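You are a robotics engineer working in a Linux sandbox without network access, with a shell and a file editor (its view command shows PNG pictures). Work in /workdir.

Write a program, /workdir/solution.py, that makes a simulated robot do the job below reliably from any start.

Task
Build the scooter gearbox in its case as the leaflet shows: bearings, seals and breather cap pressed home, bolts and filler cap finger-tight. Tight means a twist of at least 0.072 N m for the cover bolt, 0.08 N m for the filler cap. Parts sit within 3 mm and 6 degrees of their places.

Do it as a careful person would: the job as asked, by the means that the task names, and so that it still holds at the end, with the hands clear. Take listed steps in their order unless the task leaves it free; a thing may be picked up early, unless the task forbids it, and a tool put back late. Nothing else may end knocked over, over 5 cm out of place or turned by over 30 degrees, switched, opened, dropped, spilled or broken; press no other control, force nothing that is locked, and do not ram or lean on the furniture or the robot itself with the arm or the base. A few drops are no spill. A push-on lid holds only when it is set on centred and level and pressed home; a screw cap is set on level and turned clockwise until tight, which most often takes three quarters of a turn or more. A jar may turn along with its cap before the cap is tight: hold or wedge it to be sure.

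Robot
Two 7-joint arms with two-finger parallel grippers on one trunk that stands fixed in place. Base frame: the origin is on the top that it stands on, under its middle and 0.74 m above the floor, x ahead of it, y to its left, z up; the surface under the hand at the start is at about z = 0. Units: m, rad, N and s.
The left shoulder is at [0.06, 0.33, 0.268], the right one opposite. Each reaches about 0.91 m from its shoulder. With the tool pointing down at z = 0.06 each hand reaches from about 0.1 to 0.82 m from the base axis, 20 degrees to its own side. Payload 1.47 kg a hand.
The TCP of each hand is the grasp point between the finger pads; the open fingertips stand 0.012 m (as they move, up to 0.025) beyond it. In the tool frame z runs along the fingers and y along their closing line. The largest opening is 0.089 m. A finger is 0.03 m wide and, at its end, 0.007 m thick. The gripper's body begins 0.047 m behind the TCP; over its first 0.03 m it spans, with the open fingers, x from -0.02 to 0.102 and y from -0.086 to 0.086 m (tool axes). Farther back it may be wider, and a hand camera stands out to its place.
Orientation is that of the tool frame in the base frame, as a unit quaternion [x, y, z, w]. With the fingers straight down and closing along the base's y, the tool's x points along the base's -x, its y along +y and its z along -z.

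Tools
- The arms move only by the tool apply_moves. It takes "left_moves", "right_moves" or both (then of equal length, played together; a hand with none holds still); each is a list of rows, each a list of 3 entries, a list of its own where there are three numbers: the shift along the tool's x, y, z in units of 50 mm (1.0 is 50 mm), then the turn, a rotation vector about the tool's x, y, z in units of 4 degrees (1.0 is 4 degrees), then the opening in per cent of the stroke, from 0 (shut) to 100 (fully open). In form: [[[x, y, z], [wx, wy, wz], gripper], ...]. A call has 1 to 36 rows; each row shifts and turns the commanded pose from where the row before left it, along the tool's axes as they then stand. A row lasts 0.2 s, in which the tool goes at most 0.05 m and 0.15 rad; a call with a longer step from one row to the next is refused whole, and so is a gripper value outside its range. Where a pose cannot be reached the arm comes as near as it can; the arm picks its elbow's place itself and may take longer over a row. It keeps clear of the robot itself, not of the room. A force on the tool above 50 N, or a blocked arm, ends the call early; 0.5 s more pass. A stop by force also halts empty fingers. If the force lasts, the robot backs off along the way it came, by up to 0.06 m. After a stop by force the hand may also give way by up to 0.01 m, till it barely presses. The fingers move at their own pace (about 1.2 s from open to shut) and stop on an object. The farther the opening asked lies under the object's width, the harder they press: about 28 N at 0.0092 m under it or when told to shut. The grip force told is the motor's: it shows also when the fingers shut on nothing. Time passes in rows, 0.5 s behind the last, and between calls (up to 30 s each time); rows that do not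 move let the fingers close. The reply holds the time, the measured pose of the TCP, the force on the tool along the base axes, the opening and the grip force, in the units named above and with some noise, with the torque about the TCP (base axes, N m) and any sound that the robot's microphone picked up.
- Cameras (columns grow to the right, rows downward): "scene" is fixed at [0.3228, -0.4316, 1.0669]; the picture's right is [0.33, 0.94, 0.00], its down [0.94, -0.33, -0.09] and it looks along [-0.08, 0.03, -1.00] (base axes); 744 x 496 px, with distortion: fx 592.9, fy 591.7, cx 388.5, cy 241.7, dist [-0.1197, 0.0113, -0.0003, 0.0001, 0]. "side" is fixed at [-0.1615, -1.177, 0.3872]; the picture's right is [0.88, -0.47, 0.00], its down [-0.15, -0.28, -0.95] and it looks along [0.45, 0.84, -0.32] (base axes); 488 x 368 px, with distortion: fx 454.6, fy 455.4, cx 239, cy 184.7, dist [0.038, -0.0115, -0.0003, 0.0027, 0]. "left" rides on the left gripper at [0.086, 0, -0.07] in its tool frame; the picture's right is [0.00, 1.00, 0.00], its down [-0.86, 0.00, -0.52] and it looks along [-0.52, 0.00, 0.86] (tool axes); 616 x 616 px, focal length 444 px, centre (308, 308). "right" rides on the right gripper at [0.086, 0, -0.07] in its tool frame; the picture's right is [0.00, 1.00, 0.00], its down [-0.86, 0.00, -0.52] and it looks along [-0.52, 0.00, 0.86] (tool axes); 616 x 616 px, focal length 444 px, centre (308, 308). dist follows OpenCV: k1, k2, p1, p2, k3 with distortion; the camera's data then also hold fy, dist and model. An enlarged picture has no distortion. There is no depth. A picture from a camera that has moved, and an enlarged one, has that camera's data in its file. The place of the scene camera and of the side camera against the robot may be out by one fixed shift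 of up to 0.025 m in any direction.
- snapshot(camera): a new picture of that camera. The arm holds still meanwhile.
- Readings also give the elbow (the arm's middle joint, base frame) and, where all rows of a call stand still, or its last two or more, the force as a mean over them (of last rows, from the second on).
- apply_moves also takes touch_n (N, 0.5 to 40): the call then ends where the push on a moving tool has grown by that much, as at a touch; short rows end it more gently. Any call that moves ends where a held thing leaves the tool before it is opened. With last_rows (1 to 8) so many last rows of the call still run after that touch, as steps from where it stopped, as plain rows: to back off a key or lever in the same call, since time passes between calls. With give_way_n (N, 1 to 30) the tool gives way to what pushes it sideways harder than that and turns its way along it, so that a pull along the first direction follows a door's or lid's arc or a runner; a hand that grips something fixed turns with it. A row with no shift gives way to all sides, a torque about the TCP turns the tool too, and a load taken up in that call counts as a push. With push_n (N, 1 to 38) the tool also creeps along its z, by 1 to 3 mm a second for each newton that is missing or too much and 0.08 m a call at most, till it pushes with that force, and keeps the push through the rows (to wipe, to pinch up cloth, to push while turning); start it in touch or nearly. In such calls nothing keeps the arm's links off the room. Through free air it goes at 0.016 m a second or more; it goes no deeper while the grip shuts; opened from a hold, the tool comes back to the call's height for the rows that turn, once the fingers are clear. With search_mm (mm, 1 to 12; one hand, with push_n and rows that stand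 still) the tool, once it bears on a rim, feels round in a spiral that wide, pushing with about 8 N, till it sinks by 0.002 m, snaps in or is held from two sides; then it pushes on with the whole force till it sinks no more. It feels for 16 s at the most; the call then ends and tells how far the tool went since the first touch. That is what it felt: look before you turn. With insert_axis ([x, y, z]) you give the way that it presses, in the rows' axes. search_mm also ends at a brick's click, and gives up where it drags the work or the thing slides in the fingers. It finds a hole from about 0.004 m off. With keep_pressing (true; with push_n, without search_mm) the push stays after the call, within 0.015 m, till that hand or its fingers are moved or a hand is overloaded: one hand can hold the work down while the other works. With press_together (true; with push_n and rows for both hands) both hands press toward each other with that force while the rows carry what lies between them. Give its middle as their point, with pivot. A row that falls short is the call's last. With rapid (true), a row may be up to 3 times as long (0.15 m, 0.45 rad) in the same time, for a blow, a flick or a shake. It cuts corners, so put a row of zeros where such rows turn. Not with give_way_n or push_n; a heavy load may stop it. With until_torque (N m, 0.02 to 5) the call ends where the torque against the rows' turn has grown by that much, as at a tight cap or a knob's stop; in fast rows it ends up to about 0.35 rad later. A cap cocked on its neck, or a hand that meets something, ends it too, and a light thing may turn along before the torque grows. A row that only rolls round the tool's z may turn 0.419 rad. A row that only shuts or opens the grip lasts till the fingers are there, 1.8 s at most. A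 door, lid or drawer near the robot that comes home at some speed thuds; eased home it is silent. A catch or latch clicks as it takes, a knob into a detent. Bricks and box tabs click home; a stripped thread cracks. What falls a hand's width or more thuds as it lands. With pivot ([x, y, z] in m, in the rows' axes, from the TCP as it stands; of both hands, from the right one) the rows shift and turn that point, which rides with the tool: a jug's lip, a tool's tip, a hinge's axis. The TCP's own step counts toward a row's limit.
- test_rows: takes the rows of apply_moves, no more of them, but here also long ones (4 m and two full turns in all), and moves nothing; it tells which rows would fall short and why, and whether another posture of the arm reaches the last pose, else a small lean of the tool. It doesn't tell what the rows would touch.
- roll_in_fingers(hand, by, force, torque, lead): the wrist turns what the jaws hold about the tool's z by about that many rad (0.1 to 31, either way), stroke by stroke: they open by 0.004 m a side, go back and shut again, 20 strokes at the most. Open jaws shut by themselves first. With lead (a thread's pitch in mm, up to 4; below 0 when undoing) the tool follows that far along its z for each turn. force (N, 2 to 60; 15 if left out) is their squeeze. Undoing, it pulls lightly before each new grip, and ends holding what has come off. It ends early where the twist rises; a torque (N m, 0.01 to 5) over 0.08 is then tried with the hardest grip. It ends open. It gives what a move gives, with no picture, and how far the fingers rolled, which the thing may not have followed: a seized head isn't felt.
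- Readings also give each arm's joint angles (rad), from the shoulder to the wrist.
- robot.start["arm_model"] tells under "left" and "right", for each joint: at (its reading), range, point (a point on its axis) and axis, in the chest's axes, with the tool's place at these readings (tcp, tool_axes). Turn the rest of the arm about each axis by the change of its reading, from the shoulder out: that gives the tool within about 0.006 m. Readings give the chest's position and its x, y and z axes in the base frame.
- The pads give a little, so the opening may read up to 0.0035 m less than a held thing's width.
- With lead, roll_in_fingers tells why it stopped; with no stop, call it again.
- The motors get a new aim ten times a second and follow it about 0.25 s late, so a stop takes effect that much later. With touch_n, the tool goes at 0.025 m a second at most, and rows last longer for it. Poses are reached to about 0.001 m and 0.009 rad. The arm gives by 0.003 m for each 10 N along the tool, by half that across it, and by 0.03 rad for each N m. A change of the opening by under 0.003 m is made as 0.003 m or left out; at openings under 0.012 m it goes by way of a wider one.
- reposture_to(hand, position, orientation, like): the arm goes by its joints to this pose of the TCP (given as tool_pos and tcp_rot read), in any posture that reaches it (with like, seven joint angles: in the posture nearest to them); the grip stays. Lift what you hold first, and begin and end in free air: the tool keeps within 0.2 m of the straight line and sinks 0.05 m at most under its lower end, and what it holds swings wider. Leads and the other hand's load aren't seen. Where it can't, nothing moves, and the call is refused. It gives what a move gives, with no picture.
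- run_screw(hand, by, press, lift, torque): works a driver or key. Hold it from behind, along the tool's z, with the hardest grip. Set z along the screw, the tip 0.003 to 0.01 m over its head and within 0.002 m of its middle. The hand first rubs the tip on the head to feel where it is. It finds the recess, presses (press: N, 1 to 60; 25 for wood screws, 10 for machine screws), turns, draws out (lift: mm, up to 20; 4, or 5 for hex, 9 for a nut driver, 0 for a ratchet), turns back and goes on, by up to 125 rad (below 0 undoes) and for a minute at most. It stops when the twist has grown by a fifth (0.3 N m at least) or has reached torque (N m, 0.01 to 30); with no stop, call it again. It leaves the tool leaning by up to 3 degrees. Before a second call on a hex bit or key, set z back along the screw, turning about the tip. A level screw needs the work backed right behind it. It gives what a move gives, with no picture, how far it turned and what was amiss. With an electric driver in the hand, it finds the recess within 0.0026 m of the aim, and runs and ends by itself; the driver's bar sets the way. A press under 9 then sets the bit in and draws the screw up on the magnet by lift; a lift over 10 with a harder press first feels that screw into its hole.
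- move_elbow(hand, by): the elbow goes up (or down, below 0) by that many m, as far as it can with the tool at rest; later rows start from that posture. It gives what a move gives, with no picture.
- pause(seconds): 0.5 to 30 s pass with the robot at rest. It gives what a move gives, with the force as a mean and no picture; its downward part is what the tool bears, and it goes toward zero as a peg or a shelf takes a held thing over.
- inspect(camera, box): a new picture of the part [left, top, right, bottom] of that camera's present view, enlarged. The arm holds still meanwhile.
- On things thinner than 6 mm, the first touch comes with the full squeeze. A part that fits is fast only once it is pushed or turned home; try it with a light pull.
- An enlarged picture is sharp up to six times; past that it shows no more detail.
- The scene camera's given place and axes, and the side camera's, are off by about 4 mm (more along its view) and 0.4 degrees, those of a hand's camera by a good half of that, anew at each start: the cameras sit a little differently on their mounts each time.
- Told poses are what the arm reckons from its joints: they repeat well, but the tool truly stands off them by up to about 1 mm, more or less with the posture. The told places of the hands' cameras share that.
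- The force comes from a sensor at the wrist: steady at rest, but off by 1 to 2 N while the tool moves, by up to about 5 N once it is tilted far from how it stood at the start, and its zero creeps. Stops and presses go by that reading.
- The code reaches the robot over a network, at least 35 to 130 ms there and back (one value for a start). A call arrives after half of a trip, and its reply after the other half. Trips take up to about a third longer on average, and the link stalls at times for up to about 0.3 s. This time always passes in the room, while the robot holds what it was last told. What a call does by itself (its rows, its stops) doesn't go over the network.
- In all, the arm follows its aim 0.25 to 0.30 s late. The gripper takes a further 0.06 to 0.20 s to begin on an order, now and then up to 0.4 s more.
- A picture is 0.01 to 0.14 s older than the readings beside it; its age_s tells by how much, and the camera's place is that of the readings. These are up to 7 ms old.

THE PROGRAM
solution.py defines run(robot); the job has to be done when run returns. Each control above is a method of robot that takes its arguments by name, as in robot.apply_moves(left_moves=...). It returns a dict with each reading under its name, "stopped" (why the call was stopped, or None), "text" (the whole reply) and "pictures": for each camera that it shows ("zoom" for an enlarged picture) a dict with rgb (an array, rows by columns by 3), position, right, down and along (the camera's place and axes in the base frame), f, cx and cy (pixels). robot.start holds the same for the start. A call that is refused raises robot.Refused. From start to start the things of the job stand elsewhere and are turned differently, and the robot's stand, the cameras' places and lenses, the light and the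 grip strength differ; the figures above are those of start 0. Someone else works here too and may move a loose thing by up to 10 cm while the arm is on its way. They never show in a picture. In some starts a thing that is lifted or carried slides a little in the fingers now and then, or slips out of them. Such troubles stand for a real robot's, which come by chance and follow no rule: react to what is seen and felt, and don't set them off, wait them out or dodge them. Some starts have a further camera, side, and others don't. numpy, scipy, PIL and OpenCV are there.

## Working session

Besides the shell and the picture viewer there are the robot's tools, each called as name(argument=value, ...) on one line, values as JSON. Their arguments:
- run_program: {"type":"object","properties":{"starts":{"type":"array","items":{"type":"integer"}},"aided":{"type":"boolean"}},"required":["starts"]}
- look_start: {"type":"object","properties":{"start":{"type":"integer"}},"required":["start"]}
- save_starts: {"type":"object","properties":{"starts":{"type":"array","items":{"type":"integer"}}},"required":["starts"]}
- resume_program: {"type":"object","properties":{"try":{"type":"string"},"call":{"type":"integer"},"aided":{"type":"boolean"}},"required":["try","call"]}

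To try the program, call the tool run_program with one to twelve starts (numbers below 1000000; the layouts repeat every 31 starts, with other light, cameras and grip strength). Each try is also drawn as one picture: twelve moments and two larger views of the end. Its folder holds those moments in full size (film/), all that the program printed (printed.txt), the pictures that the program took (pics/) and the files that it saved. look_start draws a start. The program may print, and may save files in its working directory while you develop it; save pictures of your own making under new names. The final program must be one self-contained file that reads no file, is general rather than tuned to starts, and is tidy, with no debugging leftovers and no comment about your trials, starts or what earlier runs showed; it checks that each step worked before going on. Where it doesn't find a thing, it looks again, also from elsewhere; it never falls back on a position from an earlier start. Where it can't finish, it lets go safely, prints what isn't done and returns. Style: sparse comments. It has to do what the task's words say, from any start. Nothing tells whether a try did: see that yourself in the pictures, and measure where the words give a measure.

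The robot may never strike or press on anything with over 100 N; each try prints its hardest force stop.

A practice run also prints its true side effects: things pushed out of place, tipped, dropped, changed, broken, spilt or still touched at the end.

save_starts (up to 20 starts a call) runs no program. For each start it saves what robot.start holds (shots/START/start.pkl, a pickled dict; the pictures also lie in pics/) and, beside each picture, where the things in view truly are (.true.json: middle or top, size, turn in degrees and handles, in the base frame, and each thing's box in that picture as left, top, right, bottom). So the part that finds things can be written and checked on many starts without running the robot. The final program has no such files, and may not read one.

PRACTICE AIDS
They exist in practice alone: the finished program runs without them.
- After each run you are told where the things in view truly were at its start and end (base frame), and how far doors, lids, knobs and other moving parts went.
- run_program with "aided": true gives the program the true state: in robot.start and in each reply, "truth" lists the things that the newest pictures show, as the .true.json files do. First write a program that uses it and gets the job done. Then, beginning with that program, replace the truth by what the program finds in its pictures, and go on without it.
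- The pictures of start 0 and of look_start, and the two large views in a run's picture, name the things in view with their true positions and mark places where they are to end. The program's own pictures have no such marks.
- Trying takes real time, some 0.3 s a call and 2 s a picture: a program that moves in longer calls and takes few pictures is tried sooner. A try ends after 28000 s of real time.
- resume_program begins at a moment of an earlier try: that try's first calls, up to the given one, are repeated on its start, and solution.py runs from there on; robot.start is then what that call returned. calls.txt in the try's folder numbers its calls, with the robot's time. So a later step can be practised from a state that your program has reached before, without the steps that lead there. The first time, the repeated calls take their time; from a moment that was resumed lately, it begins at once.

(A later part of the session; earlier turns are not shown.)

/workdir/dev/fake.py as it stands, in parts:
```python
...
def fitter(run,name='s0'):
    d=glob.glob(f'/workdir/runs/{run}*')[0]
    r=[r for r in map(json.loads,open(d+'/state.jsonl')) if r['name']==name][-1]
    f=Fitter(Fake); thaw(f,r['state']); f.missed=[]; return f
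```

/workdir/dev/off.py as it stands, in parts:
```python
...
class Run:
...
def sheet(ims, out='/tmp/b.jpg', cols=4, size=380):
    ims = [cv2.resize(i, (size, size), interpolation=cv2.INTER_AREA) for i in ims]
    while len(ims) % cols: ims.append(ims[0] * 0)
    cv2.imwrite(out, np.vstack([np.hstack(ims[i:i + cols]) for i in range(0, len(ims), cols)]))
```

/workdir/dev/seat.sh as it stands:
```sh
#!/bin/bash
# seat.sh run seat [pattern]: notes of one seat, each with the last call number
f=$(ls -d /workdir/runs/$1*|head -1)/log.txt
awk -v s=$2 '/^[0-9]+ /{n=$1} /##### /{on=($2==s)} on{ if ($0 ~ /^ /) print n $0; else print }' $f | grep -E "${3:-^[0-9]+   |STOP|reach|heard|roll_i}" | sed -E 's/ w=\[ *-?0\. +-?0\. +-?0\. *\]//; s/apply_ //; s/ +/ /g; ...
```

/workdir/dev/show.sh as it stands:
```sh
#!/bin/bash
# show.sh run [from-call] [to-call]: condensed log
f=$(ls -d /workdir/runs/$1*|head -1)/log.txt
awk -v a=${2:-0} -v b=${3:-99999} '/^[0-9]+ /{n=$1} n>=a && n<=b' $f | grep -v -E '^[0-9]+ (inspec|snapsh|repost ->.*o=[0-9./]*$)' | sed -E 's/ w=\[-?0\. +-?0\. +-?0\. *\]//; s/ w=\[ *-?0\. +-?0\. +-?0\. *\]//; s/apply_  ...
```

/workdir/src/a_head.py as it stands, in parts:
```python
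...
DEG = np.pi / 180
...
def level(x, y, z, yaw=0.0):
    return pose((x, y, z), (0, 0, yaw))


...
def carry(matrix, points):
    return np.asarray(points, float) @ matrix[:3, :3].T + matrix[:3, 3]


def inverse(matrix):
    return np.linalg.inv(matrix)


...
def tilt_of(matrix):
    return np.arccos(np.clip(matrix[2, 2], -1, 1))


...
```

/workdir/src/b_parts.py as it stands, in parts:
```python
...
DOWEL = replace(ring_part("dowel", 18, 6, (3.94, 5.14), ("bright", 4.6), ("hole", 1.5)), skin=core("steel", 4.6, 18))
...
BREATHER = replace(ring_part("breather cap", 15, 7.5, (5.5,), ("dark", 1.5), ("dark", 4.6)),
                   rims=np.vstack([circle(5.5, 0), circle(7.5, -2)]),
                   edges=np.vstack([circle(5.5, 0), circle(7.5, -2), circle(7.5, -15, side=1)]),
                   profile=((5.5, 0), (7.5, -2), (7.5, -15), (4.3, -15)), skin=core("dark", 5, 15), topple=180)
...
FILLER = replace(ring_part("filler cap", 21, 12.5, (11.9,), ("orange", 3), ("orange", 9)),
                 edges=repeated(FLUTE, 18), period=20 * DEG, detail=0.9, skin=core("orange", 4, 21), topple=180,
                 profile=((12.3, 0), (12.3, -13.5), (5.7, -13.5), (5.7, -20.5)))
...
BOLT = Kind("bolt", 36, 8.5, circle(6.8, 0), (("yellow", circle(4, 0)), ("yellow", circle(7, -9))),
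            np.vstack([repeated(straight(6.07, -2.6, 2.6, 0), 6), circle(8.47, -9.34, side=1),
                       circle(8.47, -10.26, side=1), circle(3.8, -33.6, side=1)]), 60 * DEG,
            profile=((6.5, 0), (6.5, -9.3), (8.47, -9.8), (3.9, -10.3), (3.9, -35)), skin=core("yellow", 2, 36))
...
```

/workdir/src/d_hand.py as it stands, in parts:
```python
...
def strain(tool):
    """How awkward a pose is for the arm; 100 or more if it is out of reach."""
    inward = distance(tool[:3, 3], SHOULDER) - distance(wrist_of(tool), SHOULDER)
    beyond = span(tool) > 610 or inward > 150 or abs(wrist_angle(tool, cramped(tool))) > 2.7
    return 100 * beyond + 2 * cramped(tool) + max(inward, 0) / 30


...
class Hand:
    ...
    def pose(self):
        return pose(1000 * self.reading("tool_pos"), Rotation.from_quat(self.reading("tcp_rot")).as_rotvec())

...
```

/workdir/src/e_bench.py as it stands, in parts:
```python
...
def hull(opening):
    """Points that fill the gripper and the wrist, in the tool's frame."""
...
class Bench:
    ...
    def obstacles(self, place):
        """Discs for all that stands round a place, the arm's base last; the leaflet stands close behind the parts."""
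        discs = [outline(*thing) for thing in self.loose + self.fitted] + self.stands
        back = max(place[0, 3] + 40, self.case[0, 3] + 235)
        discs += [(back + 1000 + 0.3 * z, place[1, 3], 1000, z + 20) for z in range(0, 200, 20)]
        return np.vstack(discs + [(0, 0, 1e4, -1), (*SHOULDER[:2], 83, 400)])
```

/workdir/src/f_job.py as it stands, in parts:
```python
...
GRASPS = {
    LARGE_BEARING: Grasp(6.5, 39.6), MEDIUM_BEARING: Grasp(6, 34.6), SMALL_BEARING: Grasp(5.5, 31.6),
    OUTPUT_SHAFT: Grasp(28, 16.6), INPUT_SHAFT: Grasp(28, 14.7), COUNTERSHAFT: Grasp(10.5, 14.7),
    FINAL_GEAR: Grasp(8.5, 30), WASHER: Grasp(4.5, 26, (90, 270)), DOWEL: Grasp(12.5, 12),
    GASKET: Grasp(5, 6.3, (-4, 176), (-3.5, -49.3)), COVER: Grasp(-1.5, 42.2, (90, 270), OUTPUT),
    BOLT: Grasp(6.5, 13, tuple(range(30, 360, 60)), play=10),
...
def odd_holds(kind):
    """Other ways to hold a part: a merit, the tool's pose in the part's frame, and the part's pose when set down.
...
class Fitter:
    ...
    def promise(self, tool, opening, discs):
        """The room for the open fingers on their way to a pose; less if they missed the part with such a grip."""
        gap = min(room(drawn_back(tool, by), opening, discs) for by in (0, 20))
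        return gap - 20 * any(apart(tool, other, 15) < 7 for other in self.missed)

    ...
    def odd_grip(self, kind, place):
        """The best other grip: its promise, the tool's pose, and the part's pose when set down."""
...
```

```bash
cd /workdir; grep -E '^576 ' runs/047_start607/log.txt | cut -c200-; grep -h 'out of reach' runs/047_start609/log.txt | cut -c1-420 | head -8; sed -n '576,578p' runs/047_start607/calls.txt | cut -c1-300; dev/seat.sh 047_start609 12 | head -30
```

```text
reach, approached as far as the arm can: row 19 (row 19: the arm would meet the robot's body; short by 0.022 m and 0.0 rad)
594 apply_ r32 d=[  45.   312.4 -109.8] w=[   5.9    0.7 -191.9] g=0.0 -> t=788 p=[ 239.2 -345.1  182.1] yaw=114.9 tilt=[ 2.4 -2. ] F=[ 0.6 -0.6  0. ] T=[ 0.09  0.1  -0.01] o=12.7/28 || right hand out of reach, approached as far as the arm can: row 31 (row 31: the arm would meet the robot's body; short by 0.035 m and 0.0 rad)
629 apply_ r32 d=[  40.3  317.8 -106. ] w=[   2.2    0.  -189.8] g=0.0 -> t=833 p=[ 247.3 -346.9  183.1] yaw=115.1 tilt=[ 0.6 -0.5] F=[ 0.4 -0.5 -0.2] T=[0.07 0.07 0.  ] o=13.2/28 || right hand out of reach, approached as far as the arm can: row 30 (row 30: the arm would meet the robot's body; short by 0.007 m and 0.0 rad)
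670 apply_ r32 d=[  46.3  313.7 -104. ] w=[   6.7    5.6 -192.4] g=0.0 -> t=883 p=[ 249.2 -344.2  182.7] yaw=114.8 tilt=[ 1.3 -3.9] F=[ 0.4 -0.5 -0.1] T=[0.07 0.07 0.  ] o=12.7/28 || right hand out of reach, approached as far as the arm can: row 30 (row 30: the arm would meet the robot's body; short by 0.009 m and 0.0 rad)
709 apply_ r32 d=[  42.8  314.4 -103.5] w=[   6.4    5.  -190.9] g=0.0 -> t=932 p=[ 247.7 -345.4  179.7] yaw=115.0 tilt=[ 1.4 -3.9] F=[ 0.5 -0.5 -0.1] T=[0.08 0.1  0.  ] o=12.7/28 || right hand out of reach, approached as far as the arm can: row 30 (row 30: the arm would meet the robot's body; short by 0.009 m and 0.0 rad)
753 apply_ r32 d=[  44.1  315.2 -111.9] w=[   6.    -0.8 -191.5] g=0.0 -> t=983 p=[ 249.8 -345.7  181.6] yaw=114.9 tilt=[ 2.8 -1.6] F=[ 0.7 -0.5 -0.4] T=[0.07 0.11 0.01] o=12.7/28 || right hand out of reach, approached as far as the arm can: row 30 (row 30: the arm would meet the robot's body; short by 0.01 m and 0.0 rad)
797 apply_ r32 d=[  44.   315.2 -110.6] w=[   6.6    1.4 -191.5] g=0.0 -> t=1036 p=[ 248.9 -346.   184.3] yaw=114.9 tilt=[ 2.4 -2.5] F=[ 0.2 -0.9  0. ] T=[0.11 0.05 0.  ] o=13.2/28 || right hand out of reach, approached as far as the arm can: row 30 (row 30: the arm would meet the robot's body; short by 0.01 m and 0.0 rad)
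883 apply_ r32 d=[  44.8  313.6 -106.3] w=[   1.9   -0.4 -192.6] g=0.0 -> t=1122 p=[ 248.9 -347.2  183.6] yaw=115.1 tilt=[ 1.1 -0.3] F=[ 0.1 -0.5  0. ] T=[0.08 0.04 0.  ] o=12.7/28 || right hand out of reach, approached as far as the arm can: row 30 (row 30: the arm would meet the robot's body; short by 0.01 m and 0.0 rad)
576 745.2 s apply_moves
577 749.8 s apply_moves
578 749.8 s inspect
584 ##### 12 bolt
584 found [423.84 -635.66 18. ] 0.00
584 usual 12.48 0.00
588 look bolt [2.16 0.76 0.03] 0.03 0.60
591 grip 13.20 [0.26 -0.13 0.17] [0.6 -0.4 0.2]
592 ref [0.09 -0.13 18.47] [0.17 -0.08 18.47] [0.16 -0.08 18.57] [2.85 -0.57] 0.62 0.65
593 carry 182.33 0.00
594 r32 d=[45. 312.4 -109.8] w=[5.9 0.7 -191.9] g=0.0 -> t=788 p=[239.2 -345.1 182.1] yaw=114.9 tilt=[2.4 -2. ] F=[0.6 -0.6 0. ] T=[0.09 0.1 -0.01] o=12.7/28 || right hand out of reach, approached as 
594 TROUBLE the arm cannot reach there
594 carry 182.10 97.64
596 wide 0.28 0.75
596 hold [0.17 -0.08 18.47] [-0.16 0.01 2.53] -1.64 [0.52 0.01] 0.75
597 lined [-0.02 -0.87 0.77]
599 lined [0.28 0.13 0.27]
616 fed 0.17 [-0.8 0.2 4.8]
620 found [425.85 -634.83 18.03] 0.52
620 usual 10.88 0.52
623 look bolt [0.15 -1.24 0.08] 0.11 0.62
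626 grip 13.20 [-0.16 -0.85 0.28] [0.3 -0.6 0.4]
627 ref [0.64 0.51 18.59] [0.92 -0.08 18.58] [0.74 -0.08 18.79] [0.9 -0.44] 0.66 0.64
628 carry 182.46 0.00
629 r32 d=[40.3 317.8 -106. ] w=[2.2 0. -189.8] g=0.0 -> t=833 p=[247.3 -346.9 183.1] yaw=115.1 tilt=[0.6 -0.5] F=[0.4 -0.5 -0.2] T=[0.07 0.07 0. ] o=13.2/28 || right hand out of reach, approached as 
629 TROUBLE the arm cannot reach there
629 carry 183.10 98.51
631 hold [0.92 -0.08 18.58] [0.09 -0.03 -0.19] 0.07 [0.18 -0.71] 0.75
632 lined [0.56 -0.78 1.54]
634 lined [-0.74 -0.38 1.84]
636 lined [0.16 -0.48 1.04]
638 lined [0.16 -0.28 1.14]
656 fed 0.14 [-0.8 0.5 4.5]
```

```bash
cd /workdir; dev/seat.sh 047_start619 11 . | head -32; dev/show.sh 047_start604 0 60 | grep -E 'missing|calib'; ls runs/047_start604/ | head -8; ls runs/047_start604/pics | head -30
```

```text
527 ##### 11 cover
527 found [126.97 -162.56 3. ] 0.00
527 usual -18.34 0.00
528 r1 d=[-0.1 0. -24.7] g=54.2 -> t=681 p=[190.3 -427.1 211.3] yaw=85.7 tilt=[0. 0.] F=[-0.1 0.2 -0.3] T=[-0.02 -0.03 -0.01] o=54.0/0
529 r2 d=[27.9 -44.1 -0.1] g=54.2 -> t=682 p=[233. -458.3 210.9] yaw=85.7 tilt=[-0.2 0.1] F=[-0.1 0.4 -0.4] T=[-0.04 -0.02 0. ] o=54.0/0
530 repost -> t=686 p=[164.6 -142.2 209.8] yaw=0.5 tilt=[0.1 -0.1] F=[-0.1 0.2 -0.4] T=[-0.02 -0.03 0. ] o=54.0/0
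531 r2 d=[37.7 -66.8 0. ] g=54.2 -> t=687 p=[127.5 -209.1 210.2] yaw=0.6 tilt=[0.2 0.2] F=[-0.3 0.1 -0.2] T=[-0.01 -0.03 0. ] o=54.0/0
532 r3 d=[0. 0. 70.3] g=54.2 -> t=688 p=[127.4 -209.4 139.5] yaw=0.6 tilt=[0.1 -0.1] F=[0.1 0.2 -0.2] T=[-0.02 -0.01 -0.01] o=54.0/0
533 inspec box=[133, 0, 616, 483]
533 look cover [0.33 -0.19 -0.64] -0.64 0.97
534 r7 d=[-0.4 -0.2 95.7] w=[0. 0. -0.1] g=54.2 touch_n=5 -> t=693 p=[128.5 -209.2 44.5] yaw=0.6 tilt=[0.1 -0.1] F=[-0.2 0.1 -0.3] T=[0. -0.04 0. ] o=54.0/0
535 r6 d=[0. 0. 13.5] g=54.2 touch_n=5 -> t=695 p=[128.2 -209.2 42.7] yaw=0.6 tilt=[0.1 -0.1] F=[-0.3 0.2 -0.4] T=[-0.02 -0.05 -0.01] o=54.0/0
535 TROUBLE the fingers met something beside the cover
536 r7 d=[-0.1 0. -30. ] g=54.2 -> t=697 p=[127.9 -208.6 72.7] yaw=0.6 tilt=[0.1 0. ] F=[0.2 0.1 -0.5] T=[-0.02 0.02 -0.01] o=54.0/0
537 r4 d=[-0.3 -0.3 -137.3] g=54.2 -> t=698 p=[129. -209.6 210.1] yaw=0.6 tilt=[0.1 0.1] F=[0.2 0.4 -0.1] T=[-0.03 0. -0.03] o=54.0/0
538 r2 d=[-38.1 66. -0.1] g=54.2 -> t=699 p=[166.5 -143.4 209.7] yaw=0.6 tilt=[0. -0.3] F=[0. 0.4 -0.4] T=[-0.03 -0.02 -0.02] o=54.0/0
539 repost -> t=703 p=[259.6 -430.1 250.4] yaw=90.2 tilt=[-0. 0.3] F=[0.1 0.2 -0.2] T=[-0.02 0.01 -0.02] o=54.0/0
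540 repost -> t=708 p=[259.9 -430. 250.3] yaw=90.0 tilt=[0. -0.2] F=[0. 0.1 -0.1] T=[0. -0.01 -0.01] o=54.0/0
541 repost -> t=710 p=[130.4 -680.2 260. ] yaw=0.0 tilt=[-14.7 -0.2] F=[0.1 0.7 -0.1] T=[-0.09 0.01 0.02] o=54.0/0
542 r2 d=[0. 0. 0.] g=54.2 -> t=711 p=[130.4 -680.2 260. ] yaw=0.0 tilt=[-14.7 -0.1] F=[0.2 0.5 -0.2] T=[-0.06 0.01 0.02] o=54.0/0
543 inspec box=[0, 0, 390, 390]
544 inspec box=[226, 0, 616, 390]
545 repost -> t=714 p=[286.2 -689.3 260.1] yaw=-0.0 tilt=[-14.9 0. ] F=[-0.1 0.2 -0.1] T=[-0.04 -0.03 0.01] o=54.0/0
546 r2 d=[0. 0. 0.] g=54.2 -> t=715 p=[285.7 -689.7 259.8] yaw=-0.0 tilt=[-14.9 0. ] F=[0. 0.5 -0.2] T=[-0.06 0. 0.01] o=54.0/0
547 inspec box=[0, 0, 390, 390]
548 inspec box=[226, 0, 616, 390]
549 repost -> t=719 p=[438.9 -670.8 260.3] yaw=-0.0 tilt=[-14.7 0.2] F=[0.1 0.2 -0.4] T=[-0.02 0.01 0. ] o=54.0/0
550 r2 d=[0. 0. 0.] g=54.2 -> t=720 p=[439.9 -670. 260.4] yaw=-0.0 tilt=[-14.7 0.2] F=[0.2 0.4 -0.1] T=[-0.05 0.02 0.01] o=54.0/0
551 inspec box=[0, 0, 390, 390]
552 inspec box=[226, 0, 616, 390]
553 repost -> t=724 p=[439.3 -403.4 259.8] yaw=15.1 tilt=[-14.2 -3.7] F=[0.1 0.5 -0.1] T=[-0.07 0.01 0.02] o=54.0/0
554 r2 d=[0. 0. 0.] g=54.2 -> t=726 p=[438.9 -402.3 260. ] yaw=15.1 tilt=[-14.2 -3.7] F=[-0.1 0.4 -0.1] T=[-0.05 -0.02 0.01] o=54.0/0
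 missing [('output shaft', 1)]
 calibrated 0.95 [0.87 0.83 6.86] [ 0.04 -0.18 -0.11]
calls.txt
err.txt
film
film.png
fit_0089.jpg
fit_0093.jpg
fit_0096.jpg
fit_0097.jpg
000_left.json
000_left.png
000_right.json
000_right.png
000_scene.json
000_scene.png
000_side.json
000_side.png
006_zoom.json
006_zoom.png
007_zoom.json
007_zoom.png
011_zoom.json
011_zoom.png
012_zoom.json
012_zoom.png
016_zoom.json
016_zoom.png
017_zoom.json
017_zoom.png
021_zoom.json
021_zoom.png
022_zoom.json
022_zoom.png
026_zoom.json
026_zoom.png
027_zoom.json
027_zoom.png
031_zoom.json
031_zoom.png
```

```bash
cd /workdir; grep -E '^53[45] ' runs/047_start619/log.txt; dev/seat.sh 047_start608 9 | cut -c1-190 | head -70
```

```text
534 apply_ r7 d=[-0.4 -0.2 95.7] w=[ 0.   0.  -0.1] g=54.2 touch_n=5 -> t=693 p=[ 128.5 -209.2   44.5] yaw=0.6 tilt=[ 0.1 -0.1] F=[-0.2  0.1 -0.3] T=[ 0.   -0.04  0.  ] o=54.0/0
535 apply_ r6 d=[ 0.   0.  13.5] w=[0. 0. 0.] g=54.2 touch_n=5 -> t=695 p=[ 128.2 -209.2   42.7] yaw=0.6 tilt=[ 0.1 -0.1] F=[-0.3  0.2 -0.4] T=[-0.02 -0.05 -0.01] o=54.0/0
476 ##### 9 dowel
476 found [178.77 -702.45 9. ] 0.00
476 usual 15 0.00
482 look dowel [0.71 -0.24 -0.02] -0.02 0.98
485 grip 12.10 [0.03 0.47 0.07] [-0.5 0.1 -0.1]
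486 ref [-0.28 -0.4 12.32] [-0.21 -0.01 12.32] [0.01 -0.01 12.11] [-0.21 -0.05] 1.00 1.00
487 carry 158.37 0.00
488 r13 d=[55.5 230.1 -103.3] w=[0.1 -0.1 -54.9] g=0.0 -> t=660 p=[205.5 -570.3 158.5] yaw=-5.8 tilt=[-0.1 0. ] F=[-0.5 0. 0.2] T=[-0.01 -0.08 0.02] o=0.0/23 STOP row 9: the held thing left 
488 TROUBLE the part slipped out of the fingers
497 sighting [193.06 -507.02 6. ] (np.float64(0.45), 11) (np.float64(0.43), 11) (np.float64(0.32), 29)
498 sighting [184.41 -562.19 30. ] (np.float64(0.78), 90) (np.float64(0.78), 90) (np.float64(0.76), 94)
499 sighting [237.95 -506.48 74. ] (np.float64(0.61), 19) (np.float64(0.55), 13) (np.float64(0.39), 29)
500 sighting [176.3 -537.31 6. ] (np.float64(0.42), 18) (np.float64(0.4), 88) (np.float64(0.33), 28)
501 sighting [240.65 -516.76 52. ] (np.float64(0.57), 13) (np.float64(0.47), 7) (np.float64(0.43), 16)
502 sighting [220.64 -514.59 52. ] (np.float64(0.58), 13) (np.float64(0.44), 30) (np.float64(0.44), 44)
505 second [196.59 -507.78 -1.89] 0.21 25.44
506 second [182.78 -561.68 5.77] 0.75 95.79
507 second [240.16 -501.11 51.56] 0.16 13.44
507 found [182.78 -561.68 5.77] 84.21
507 usual -215.13 84.21
507 odd 6 [[0.34 -0.94 0.02 187.51]
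512 grip 12.10 [0.39 -0.12 -0.29] [-0.5 0.1 0. ]
513 rest [80. -700. 18.] 240.00 90.00 [0.09 0.15 -0.98]
517 lined [-0.32 0.08 0.43]
534 fed 0.36 [0. 1.8 5.9]
537 TROUBLE the dowel had to be set right
543 sighting [79.46 -698.38 6. ] (np.float64(0.75), 91) (np.float64(0.74), 91) (np.float64(0.74), 92)
544 sighting [75.67 -706.49 6. ] (np.float64(0.75), 91) (np.float64(0.75), 91) (np.float64(0.75), 91)
545 sighting [90.28 -707.57 6. ] (np.float64(0.75), 91) (np.float64(0.75), 91) (np.float64(0.74), 91)
546 sighting [65.94 -691.89 6. ] (np.float64(0.75), 91) (np.float64(0.75), 91) (np.float64(0.74), 91)
547 sighting [70.27 -713.52 6. ] (np.float64(0.75), 91) (np.float64(0.74), 91) (np.float64(0.54), 33)
548 sighting [89.19 -682.69 6. ] (np.float64(0.75), 91) (np.float64(0.75), 91) (np.float64(0.74), 91)
551 second [79.48 -698.17 7.32] 0.49 91.43
551 found [79.48 -698.17 7.32] 88.57
551 usual -247.04 88.57
551 odd 6 [[0.51 0.86 0.01 81.89]
556 grip 12.10 [0.31 -0.6 0.4 ] [-0.3 0.1 -0.2]
557 rest [80. -700. 18.] 90.00 90.00 [0. 0. -1.]
561 lined [-0.43 0.2 -0.85]
563 lined [0.57 0.7 -0.05]
565 lined [-0.23 0.1 -0.45]
581 fed 1.23 [-0.1 0.4 4.2]
584 TROUBLE the dowel had to be set right
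590 sighting [79.46 -700. 6. ] (np.float64(0.76), 91) (np.float64(0.76), 92) (np.float64(0.76), 92)
591 sighting [78.38 -709.73 6. ] (np.float64(0.78), 91) (np.float64(0.76), 92) (np.float64(0.53), 33)
592 sighting [87.03 -705.95 6. ] (np.float64(0.76), 91) (np.float64(0.76), 92) (np.float64(0.54), 32)
593 sighting [66.48 -704.33 6. ] (np.float64(0.78), 91) (np.float64(0.77), 92) (np.float64(0.76), 91)
594 sighting [93.52 -698.38 6. ] (np.float64(0.78), 91) (np.float64(0.76), 92) (np.float64(0.54), 32)
595 sighting [81.08 -718.39 6. ] (np.float64(0.77), 92) (np.float64(0.77), 91) (np.float64(0.76), 91)
598 second [79.42 -700.25 5.97] 0.63 91.77
598 found [79.42 -700.25 5.97] 88.23
598 usual -247.83 88.23
598 odd 6 [[-0. -1. 0. 79.42]
603 grip 12.10 [0.48 -0.06 -0.07] [-0.5 0.4 -0.1]
604 rest [80. -620. 18.] 300.00 90.00 [0. 0. -1.]
608 lined [0.26 -0.06 -0.38]
624 fed 0.32 [-0.5 1.6 5.1]
626 TROUBLE the dowel had to be set right
632 sighting [82.7 -617.84 6. ] (np.float64(0.76), 91) (np.float64(0.76), 91) (np.float64(0.75), 92)
633 sighting [85.95 -626.49 6. ] (np.float64(0.77), 91) (np.float64(0.76), 91) (np.float64(0.74), 92)
634 sighting [71.35 -623.79 6. ] (np.float64(0.76), 92) (np.float64(0.75), 92) (np.float64(0.75), 91)
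635 sighting [94.6 -609.72 6. ] (np.float64(0.76), 91) (np.float64(0.76), 91) (np.float64(0.75), 92)
636 sighting [74.05 -602.15 6. ] (np.float64(0.76), 91) (np.float64(0.75), 92) (np.float64(0.74), 92)
639 second [82.85 -618.2 4.32] 0.72 91.50
639 found [82.85 -618.2 4.32] 88.50
639 usual -258.04 88.50
639 odd 6 [[0.49 -0.87 0.01 80.83]
644 grip 11.60 [-0.23 0.45 0.12] [-0.4 0. -0.3]
645 rest [80. -700. 18.] 90.00 90.00 [-0. 0. -1.]
649 lined [-0.5 0.04 -0.2 ]
```

```bash
cd /workdir; dev/seat.sh 047_start600 16 | cut -c1-190; dev/seat.sh 047_start600 17 | cut -c1-190; cat dev/off.py
```

```text
764 ##### 16 output seal
764 found [440.82 -752.35 4.5 ] 0.00
764 usual 15 0.00
768 look output seal [-0.31 0.25 -0.06] -0.06 0.97
771 grip 31.50 [0.18 0.15 0.17] [0.2 0.3 0.5]
772 ref [0.3 0.04 19.66] [0.33 -0.1 19.66] [0.52 -0.09 19.46] [-0.15 0.07] 0.93 0.92
773 carry 156.70 0.00
775 hold [0.33 -0.1 19.66] [-0.11 -0.01 0.13] -0.01 [0.01 0.13] 0.92
776 locate [-0.46 0.62 -0.19] 0.15 0.62
778 hold [0.34 -0.11 19.67] [-0.09 -0. 0.09] -0.00 [-0.07 0.12] 0.92
779 locate [0.11 0.32 -0.16] 0.16 0.59
780 lined [0.1 -0.44 0.29]
782 lined [0.3 -0.14 -0.11]
789 fed 25.59 [-0.2 0. -0.2]
794 fed 1.39 [-2.5 -1.9 0.4]
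798 r10 d=[0.5 -0.1 13.6] w=[0.1 0.1 -0. ] g=19.5 touch_n=4 -> t=1557 p=[291.1 -477.4 114.9] yaw=90.2 tilt=[-0.2 -0. ] F=[-0.2 0. 1.5] T=[0. 0. 0.03] o=19.8/0 STOP row 10: touch
798 touch 1.96
801 r1 d=[-0.4 0.4 0.8] g=19.5 -> t=1560 p=[290.7 -477.7 113.7] yaw=90.2 tilt=[0. -0.] F=[-2.8 2.9 13.6] T=[0.03 0.17 0.08] o=20.1/0 || heard: snap
801 press 0.76 [-2.8 2.9 13.6] True
805 sight output seal [-0.5 -2.53 3.69] [-2.65 -1.38] 0.51
805 TROUBLE the output seal does not sit in its place
809 locate [-0.01 0.34 -0.02] 0.09 0.68
810 revisit [0.01 -0.55 1.55] [-0.04 -1.7 ] 0.59
810 found [289.93 -477.48 85.31] 1.70
814 r15 d=[0. 0. 22.] g=19.5 touch_n=4 -> t=1576 p=[290.4 -477.9 113.7] yaw=90.1 tilt=[-0.1 0.1] F=[-0.4 0.5 0.6] T=[-0.03 -0.05 0.04] o=19.8/0 STOP row 15: touch
814 touch 0.64
817 sight output seal [0.04 -0.73 1.2 ] [0.13 -1.26] 0.55
818 ##### 17 input seal
818 found [368.7 -648.23 4.5 ] 0.00
818 usual 15 0.00
822 look input seal [-0.57 1.07 0.11] 0.11 0.94
825 grip 25.50 [0.24 0.15 0.39] [0. 0.1 0.3]
826 ref [0.29 0.01 20.19] [0.25 -0.11 20.19] [0.87 -0.09 19.5 ] [-0.05 0.08] 0.94 0.94
827 carry 157.15 0.00
829 hold [0.25 -0.11 20.19] [0.01 0. -0. ] -0.00 [0.01 0.18] 0.96
830 locate [-0.06 0.05 -0.5 ] 0.13 0.74
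832 hold [0.25 -0.11 20.19] [-0. -0. 0.01] -0.00 [0.04 0.16] 0.95
833 locate [0.19 -0.28 -0.4 ] 0.15 0.70
834 lined [-0.15 0.53 0.85]
836 lined [0.25 0.23 0.75]
843 fed 13.95 [-0.2 0. -0.1]
848 fed 1.75 [-0.1 0.3 0.1]
852 r10 d=[0. -0. 13.7] w=[0.2 -0. 0. ] g=17.5 touch_n=4 -> t=1619 p=[290.3 -373.3 115. ] yaw=89.8 tilt=[-0.2 0. ] F=[0.2 0.3 0.6] T=[-0.03 0.01 0.04] o=17.5/0 STOP row 10: touch
852 touch 2.05
855 r2 d=[-0.1 0.2 1.9] g=17.5 -> t=1624 p=[291.4 -373.7 113.6] yaw=90.2 tilt=[0.1 -0.4] F=[-2.3 0.4 14.5] T=[-0.04 0.21 0.06] o=17.9/1 || heard: snap
855 press 0.65 [-2.3 0.4 14.5] True
859 sight input seal [-0.07 -5.6 8.55] [-0.17 -1.15] 0.66
859 TROUBLE the input seal does not sit in its place
862 locate [0.27 -0.53 -0.59] 0.19 0.75
863 revisit [-0.11 -0.96 2.26] [-0.24 -1.4 ] 0.71
863 found [289.75 -374.35 85.62] 1.42
867 r15 d=[0. 0. 22.] g=17.5 touch_n=4 -> t=1639 p=[289.5 -373.4 113.7] yaw=90.2 tilt=[0. -0.2] F=[0. -0.4 0.3] T=[0.04 -0.02 0.05] o=17.5/0 STOP row 15: touch
867 touch 1.04
870 sight input seal [-0.07 -5.42 8.81] [-0.17 -1.13] 0.66
870 TROUBLE the input seal does not sit in its place
876 sighting [289.6 -373.3 72.5] (np.float64(0.67), 2) (np.float64(0.45), 33) (np.float64(0.45), 28)
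877 sighting [305.42 -384.31 28.5 ] (np.float64(0.35), 72) (np.float64(0.28), 10) (np.float64(0.28), 14)
878 sighting [288.91 -392.56 4.5 ] (np.float64(0.39), 92) (np.float64(0.39), 74) (np.float64(0.37), 92)
879 sighting [303.36 -363.67 28.5 ] (np.float64(0.34), 73) (np.float64(0.26), 23) (np.float64(0.25), 4)
880 sighting [277.22 -389.12 28.5 ] (np.float64(0.36), 75) (np.float64(0.27), 21) (np.float64(0.25), 26)
881 sighting [306.11 -373.99 4.5 ] (np.float64(0.44), 75) (np.float64(0.4), 80) (np.float64(0.39), 74)
884 second [289.65 -373.07 84.22] 0.29 2.82
885 second [292.02 -394.44 -76.18] 0.00 80.83
888 second [289.58 -373.34 84.84] 0.58 2.84
889 second [292.57 -396.19 -108.11] 0.00 76.88
889 found [289.58 -373.34 84.84] 2.84
894 r15 d=[0. 0. 22.] g=17.5 touch_n=4 -> t=1681 p=[289.9 -373.6 113.8] yaw=90.0 tilt=[-0.2 0. ] F=[0. 0.5 0.5] T=[-0.07 0.01 0.04] o=17.5/0 STOP row 15: touch
894 touch 1.14
897 sight input seal [0.07 -0.98 2.38] [-0.1 -1.74] 0.65
import json,glob,os,sys
SRC=['a_head','b_parts','c_vision','d_hand']
for n in SRC: exec(compile(open(f'/workdir/src/{n}.py').read(),n,'exec'))
def load(png,mount=None):
    d=json.load(open(png[:-4]+'.json')); d['rgb']=cv2.imread(png)[...,::-1]
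    d.setdefault('cx',308); d.setdefault('cy',308); d.setdefault('f',444)
    v=View(d,None,np.eye(4) if mount is None else mount); v.name=png
    L=np.eye(4); L[:3,:3]=LENS_AXES; L[:3,3]=(85.3,-.39,-69.7)
    L[:3,:3]=Rotation.from_matrix(LENS_AXES).as_matrix()
    v.tool=v.told@inverse(L)
    return v
def truth(s):
    out=[]
    for f in glob.glob(f'/workdir/shots/{s%31}/pics/*.true.json'):
        for t in json.load(open(f))['things']:
            if not any(o['name']==t['name'] and np.allclose(o['centre'],t['centre'],atol=.002) for o in out): out.append(t)
    return out
def draw(v,items,out=None,scale=1):
    im=np.ascontiguousarray(np.clip(v.rgb[...,::-1],0,255).astype(np.uint8))
    im=cv2.resize(im,None,fx=scale,fy=scale,interpolation=cv2.INTER_CUBIC)
    for edges,place,col in items:
        for u in v.project(carry(place,edges[:,:3])):
            if abs(u).max()<5000: cv2.circle(im,tuple(np.round(((u+.5)*scale-.5)*16).astype(int)),12,col,-1,cv2.LINE_AA,4)
    if out: cv2.imwrite(out,im)
    return im
import pickle,base64,zlib
def state(run,name=None):
    d=glob.glob(f'/workdir/runs/{run}*')[0]
    r=[r for r in map(json.loads,open(d+'/state.jsonl')) if name in (None,r['name'])][-1]
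    return pickle.loads(zlib.decompress(base64.b64decode(r['state'])))
def pics(run,kind='zoom'): return sorted(glob.glob(glob.glob(f'/workdir/runs/{run}*')[0]+f'/pics/*{kind}.png'))
def plan_img(v,frame,half,step,rs=()):
    p=Plan(v,frame,half,step); a=np.arange(-p.middle,p.middle+1)*step; x,y=np.meshgrid(a,a)
    im=np.ascontiguousarray(sample(v.rgb,v.project(carry(frame,np.stack([x,y,0*x],-1))))[...,::-1]*p.valid[...,None])
    for r in rs: cv2.circle(im,(p.middle*16,p.middle*16),int(r/step*16),(0,255,0),1,cv2.LINE_AA,4)
    return im
def refine(obs,make,p0,steps,reach=(1.0,.5,.3)):
    """obs: [(view, pose, spread)], make(params)->edges; alternate pose fits and a joint solve."""
    from scipy.optimize import least_squares
    p=np.array(p0,float); poses=[o[1] for o in obs]
    for rc in np.repeat(reach,2):
        data=[]
        E=make(p)
        for (v,_,sp),pl in zip(obs,poses):
            idx=np.array([len(v.sighted(E[i:i+1],pl)[0])>0 for i in range(len(E))])
            pts,n,off,w=v.match(E,pl,rc); tgt=(v.project(pts)*n).sum(1)+off
            data.append((idx,n,tgt,w,v.grain(pl[:3,3])))
        def res(x):
            E=make(x[:len(p)]); out=[(x[:len(p)]-p0)/steps*0.3]
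            for k,((v,st,sp),pl,(idx,n,tgt,w,g)) in enumerate(zip(obs,poses,data)):
                d=x[len(p)+6*k:len(p)+6*k+6]; P=pl@pose(d[:3],d[3:])
                r=((v.project(carry(P,E[idx,:3]))*n).sum(1)-tgt)*g/0.05*np.sqrt(w); r=r/np.sqrt(np.sqrt(1+(r/2)**2))
                c=inverse(st)@P; out+= [r,np.r_[c[:3,3],turn_of(c)]/sp]
            return np.concatenate(out)
        s=least_squares(res,np.r_[p,np.zeros(6*len(obs))],x_scale=np.r_[steps,np.tile([.1,.1,.1,.002,.002,.002],len(obs))],max_nfev=15)
        p=s.x[:len(p)]; poses=[pl@pose(s.x[len(p)+6*k:][:3],s.x[len(p)+6*k:][3:6]) for k,pl in enumerate(poses)]
    return p,poses
np.set_printoptions(precision=2,suppress=True,linewidth=200)

def circ(radius, z, x=0.0, y=0.0, side=0, n=48):
    a = np.linspace(0, 2 * np.pi, n, endpoint=False); c, s = np.cos(a), np.sin(a)
    return np.c_[x + radius * c, y + radius * s, z + 0 * c, c, s, side + 0 * c]
class Run:
    def __init__(self, name):
        self.dir = R = glob.glob(f'/workdir/runs/{name}*')[0]
        self.fits = {f['n']: f for f in map(json.loads, open(R + '/fits.jsonl'))} if os.path.exists(R + '/fits.jsonl') else {}
        allp = [p for p in sorted(glob.glob(R + '/pics/*.png'), key=lambda p: int(os.path.basename(p).split('_')[0])) if not os.path.basename(p).startswith('000_')]
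        calls = [int(l.split()[0]) for l in open(R + '/log.txt') if l.split()[1:2] in (['inspec'], ['snapsh'])]
        if len(allp) != len(calls): print('pics', len(allp), 'calls', len(calls))
        self.pic = dict(zip(calls, allp))
        try: st = state(name); self.mount, self.lens = st['mount'], st['lens']
        except Exception: self.mount, self.lens = np.eye(4), None
    def view(self, n):
        v = load(self.pic[n], self.mount)
        if n in self.fits: v.told = np.array(self.fits[n]['told']); v.tool = np.array(self.fits[n]['tool'])
        return v
def overlay(v, edges, place):
    return draw(v, [(v.sighted(edges, place)[0], np.eye(4), (0, 255, 0))])
def sheet(ims, out='/tmp/b.jpg', cols=4, size=380):
    ims = [cv2.resize(i, (size, size), interpolation=cv2.INTER_AREA) for i in ims]
    while len(ims) % cols: ims.append(ims[0] * 0)
    cv2.imwrite(out, np.vstack([np.hstack(ims[i:i + cols]) for i in range(0, len(ims), cols)]))
```

```bash
cd /workdir; cat > /tmp/v.py <<'EOF'
exec(open('/workdir/dev/off.py').read())
R=Run('047_start600'); d=R.dir
ims=[cv2.imread(f'{d}/fit_{n:04d}.jpg') for n in (805,817,859,897)]
R=Run('047_start604'); 
ims+=[cv2.imread(R.pic[n]) for n in sorted(R.pic)[4:8]]
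sheet(ims,size=420)
EOF
python /tmp/v.py
```

```text
(no output)
```

View /tmp/b.jpg

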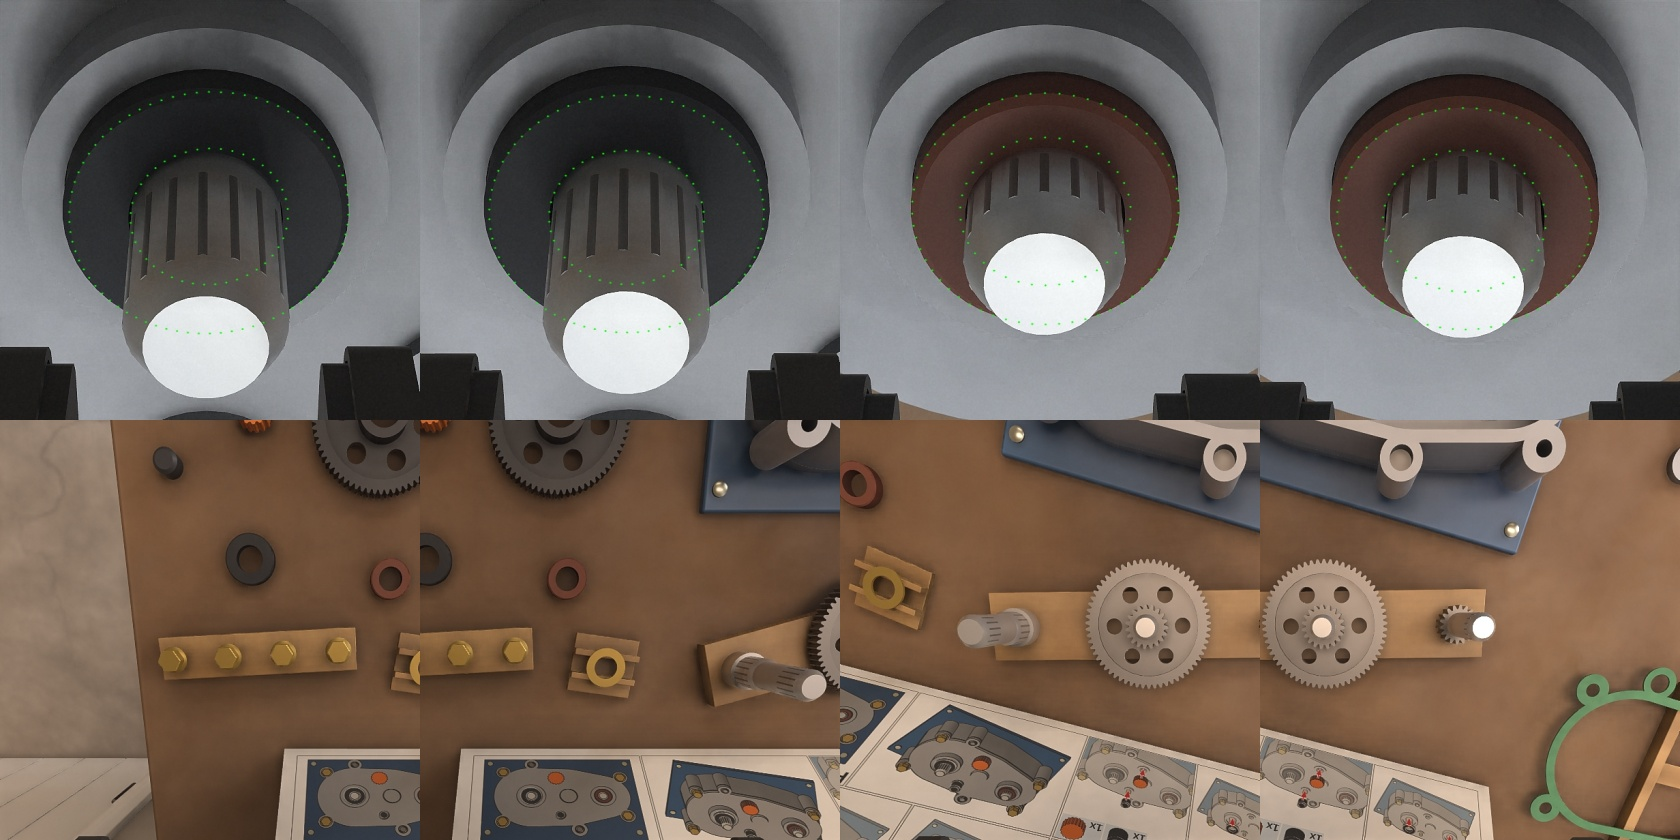

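```bash
cd /workdir; cat runs/04[0-9]*/log.txt runs/03[1-9]*/log.txt | grep -E '^   look ' | sed -E 's/^   look ([a-z ]+) \[.*\] [-0-9.]+ ([0-9.]+)/\1,\2/' | python -c "
import sys,collections,numpy as np
d=collections.defaultdict(list)
for l in sys.stdin:
    k,v=l.strip().split(','); d[k].append(float(v))
for k,v in d.items(): print(k,len(v),np.sort(v)[:12],np.median(v))
"; grep -h -E 'missing \[\(' runs/04[0-9]*/log.txt runs/03[1-9]*/log.txt | sort | uniq -c; cat dev/fake.py | head -40; ls dev; ls shots | wc -l; ls shots | tr '\n' ' '
```

```text
small bearing 66 [0.82 0.83 0.84 0.85 0.85 0.85 0.86 0.86 0.87 0.88 0.88 0.89] 0.93
medium bearing 49 [0.03 0.14 0.21 0.86 0.87 0.88 0.89 0.89 0.89 0.89 0.89 0.89] 0.94
large bearing 45 [0.31 0.87 0.88 0.88 0.88 0.88 0.89 0.9  0.9  0.9  0.9  0.91] 0.93
output shaft 43 [0.83 0.84 0.84 0.84 0.85 0.85 0.85 0.85 0.86 0.86 0.86 0.86] 0.89
input shaft 46 [0.33 0.39 0.46 0.71 0.76 0.79 0.81 0.83 0.83 0.83 0.83 0.86] 0.9
countershaft 49 [0.23 0.25 0.26 0.26 0.26 0.7  0.8  0.8  0.8  0.81 0.81 0.81] 0.84
final gear 42 [0.84 0.84 0.85 0.85 0.85 0.85 0.85 0.86 0.86 0.86 0.86 0.86] 0.87
thrust washer 33 [0.93 0.99 0.99 0.99 1.   1.   1.   1.   1.   1.   1.   1.  ] 1.0
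dowel 68 [0.06 0.92 0.92 0.92 0.92 0.92 0.94 0.94 0.94 0.94 0.94 0.94] 1.0
gasket 33 [0.48 0.67 0.71 0.8  0.82 0.82 0.85 0.88 0.89 0.9  0.9  0.92] 0.93
cover 41 [0.87 0.94 0.95 0.96 0.97 0.97 0.97 0.97 0.97 0.97 0.97 0.98] 0.99
bolt 134 [0.52 0.54 0.55 0.58 0.58 0.59 0.6  0.6  0.6  0.6  0.61 0.62] 0.79
output seal 35 [0.   0.85 0.86 0.87 0.88 0.9  0.91 0.91 0.92 0.92 0.92 0.92] 0.93
input seal 28 [0.74 0.83 0.84 0.84 0.85 0.85 0.85 0.86 0.86 0.86 0.86 0.87] 0.89
breather cap 28 [0.82 0.89 0.92 0.93 0.93 0.93 0.93 0.94 0.94 0.95 0.95 0.95] 0.96
filler cap 31 [0.24 0.24 0.9  0.93 0.97 0.97 0.97 0.97 0.99 1.   1.   1.  ] 1.0
      1    missing [('countershaft', 1), ('bolt', 3)]
      1    missing [('countershaft', 1), ('filler cap', 1)]
      2    missing [('countershaft', 1)]
      1    missing [('filler cap', 1)]
      7    missing [('final gear', 1)]
      1    missing [('output shaft', 1)]
      6    missing [('small bearing', 1)]
import os,sys,glob,json,time
os.makedirs('/tmp/fk',exist_ok=True); os.chdir('/tmp/fk')
exec(compile(open('/workdir/solution.py').read(),'solution','exec'))
class Fake:
    Refused=KeyError
    start=dict(START0,right_tool_pos=[.3,-.4,.2],right_tcp_rot=[0,1,0,0],right_opening=.03)
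def fitter(run,name='s0'):
    d=glob.glob(f'/workdir/runs/{run}*')[0]
    r=[r for r in map(json.loads,open(d+'/state.jsonl')) if r['name']==name][-1]
    f=Fitter(Fake); thaw(f,r['state']); f.missed=[]; return f
base0.py
build.py
case_fit.pkl
dropdata.py
drops.py
drops2.py
fake.py
final.py
full.py
g1.py
g2.py
g3.py
g4.py
geo.py
m1.py
m10.py
m2.py
m3.py
m4.py
m5.py
m6.py
m7.py
m8.py
m9.py
mont.py
off.py
rect.py
seat.sh
show.sh
sub.py
t1.py
t10.py
t11.py
t12.py
t13.py
t14.py
t15.py
t16.py
t17.py
t18.py
t19.py
t2.py
t20.py
t21.py
t22.py
t3.py
t4.py
t5.py
t6.py
t7.py
t8.py
t9.py
tru.py
x_flip.py
x_probe.py
x_reach.py
31
0 1 10 11 12 13 14 15 16 17 18 19 2 20 21 22 23 24 25 26 27 28 29 3 30 4 5 6 7 8 9 
```

```bash
cd /workdir; cat > /tmp/t.py <<'EOF'
import glob
for f in sorted(glob.glob('/workdir/src/[a-f]_*.py')): exec(compile(open(f).read(),f,'exec'))
np.set_printoptions(precision=2,suppress=True,linewidth=200)
for kind in (DOWEL,BREATHER,FILLER,BOLT):
    hs=odd_holds(kind); print(kind.name,len(hs), sum(tilt_of(r)<1 for _,_,r in hs))
    lying=pose((0,0,{BOLT:6.5}.get(kind,kind.radius)),(0,np.pi/2 if kind is not BOLT else 79*DEG,0))@pose((0,0,kind.height/2))
    out=[]
    for m,h,r in hs:
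        for sp in (0,np.pi):
            t=lying@level(0,0,0,sp)@h
            if t[2,2]<-.45 and tilt_of(r)<1:
                out.append((carry(t,hull(round(GRASPS[kind].width+8)))[:,2].min(),m,np.arctan2(t[2,0],-t[2,2])/DEG,np.arctan2((r@h)[2,0],-(r@h)[2,2])/DEG,tilt_of(r)/DEG,*carry(inverse(h),(0,0,-kind.height/2))))
    out.sort(reverse=True)
    for o in out[:6]: print('  ',np.array(o))
EOF
python /tmp/t.py
```

```text
dowel 1138 682
   [  3.03  -0.89  50.   -32.     8.    -8.63   0.    27.78]
   [  3.03  -1.48  50.   -24.    16.   -11.04   0.    24.9 ]
   [  2.88   0.6   60.   -30.     0.    -9.38   0.    28.3 ]
   [  2.88  -0.02  60.   -22.     8.   -11.25   0.    25.05]
   [  2.13   1.48  60.   -22.     8.    -9.38   0.    26.8 ]
   [  2.13   0.87  60.   -14.    16.   -11.25   0.    23.55]
breather cap 1214 632
   [  4.4   -0.02  60.   -22.     8.   -10.95   0.    25.62]
   [  4.4   -0.75  60.   -14.    16.   -12.75   0.    22.5 ]
   [  3.65   0.98  60.   -22.     8.    -9.6    0.    26.46]
   [  3.65   0.87  60.   -14.    16.   -10.95   0.    24.12]
   [  3.59   0.02  50.   -24.    16.    -8.91   0.    25.98]
   [  2.9    1.87  60.   -14.    16.    -9.6    0.    24.96]
filler cap 1713 796
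   [  9.76  -0.89  50.   -32.     8.    -8.34   0.    28.17]
   [  9.76  -1.48  50.   -24.    16.   -10.39   0.    25.72]
   [  9.56   0.6   60.   -30.     0.    -9.15   0.    28.74]
   [  9.56  -0.02  60.   -22.     8.   -10.75   0.    25.97]
   [  8.89  -0.38  40.   -34.    16.    -5.8    0.    27.51]
   [  8.81   2.23  60.   -30.     0.    -9.15   0.    27.24]
bolt 1041 589
   [  6.53  -0.41  39.   -40.     0.    -2.94   0.    34.6 ]
   [  6.29  -1.44 -19.    60.     0.    -3.21   0.    30.85]
   [  6.27   0.6   49.   -30.     0.    -4.95   0.    36.01]
   [  6.1    1.06  59.   -20.     0.    -7.18   0.    37.05]
   [  6.03  -0.41  39.   -40.     0.    -4.61   0.    32.61]
   [  5.92   0.14 -29.    50.     0.    -0.3    0.    32.62]
```

```bash
cd /workdir; cat > /tmp/t.py <<'EOF'
exec(open('/workdir/dev/fake.py').read())
f=fitter('047_start608','s9'); kind=DOWEL
f.bench.loose=[t for t in f.bench.loose if t[0] is not DOWEL]
for yaw in range(0,360,45):
    place=level(80,-700,6,yaw*DEG)@pose(turn=(0,88*DEG,0))@pose((0,0,9))
    discs=f.bench.obstacles(place); out=[]
    for turn,(merit,hold,rest) in product((0,180),odd_holds(kind)):
        spin=level(0,0,0,turn*DEG+np.arctan2(place[2,1],place[2,0])); tool=place@spin@hold
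        if tool[2,2]<-.45 and tilt_of(rest)<1:
            out.append((merit-2*(1+tool[2,2])-strain(tool)+2*min(f.promise(tool,20,discs),6),merit,strain(tool),f.promise(tool,20,discs),np.arctan2(tool[2,0],-tool[2,2])/DEG,tilt_of(rest)/DEG))
    out.sort(reverse=True); r=f.odd_grip(kind,place)
    print(yaw,np.array(out[0]),r[0],tilt_of(r[2])/DEG)
EOF
python /tmp/t.py
```

```text
0 [14.17  3.11  0.    9.98 58.    8.  ] 6 8.000000000000027
45 [11.4   3.11  2.77  9.98 58.    8.  ] 6 8.000000000000027
90 [-57.64  -2.22   3.86 -25.66  28.    16.  ] 6 89.99999999999999
135 [10.63  3.11  3.53  9.98 58.    8.  ] 6 89.99999999999999
180 [14.17  3.11  0.    9.98 58.    8.  ] 6 8.000000000000027
225 [14.17  3.11  0.    9.98 58.    8.  ] 6 8.000000000000027
270 [ 11.98   0.54   0.     5.93 -38.    16.  ] 5.931427578511318 15.999999999999972
315 [14.17  3.11  0.    9.98 58.    8.  ] 6 8.000000000000027
```

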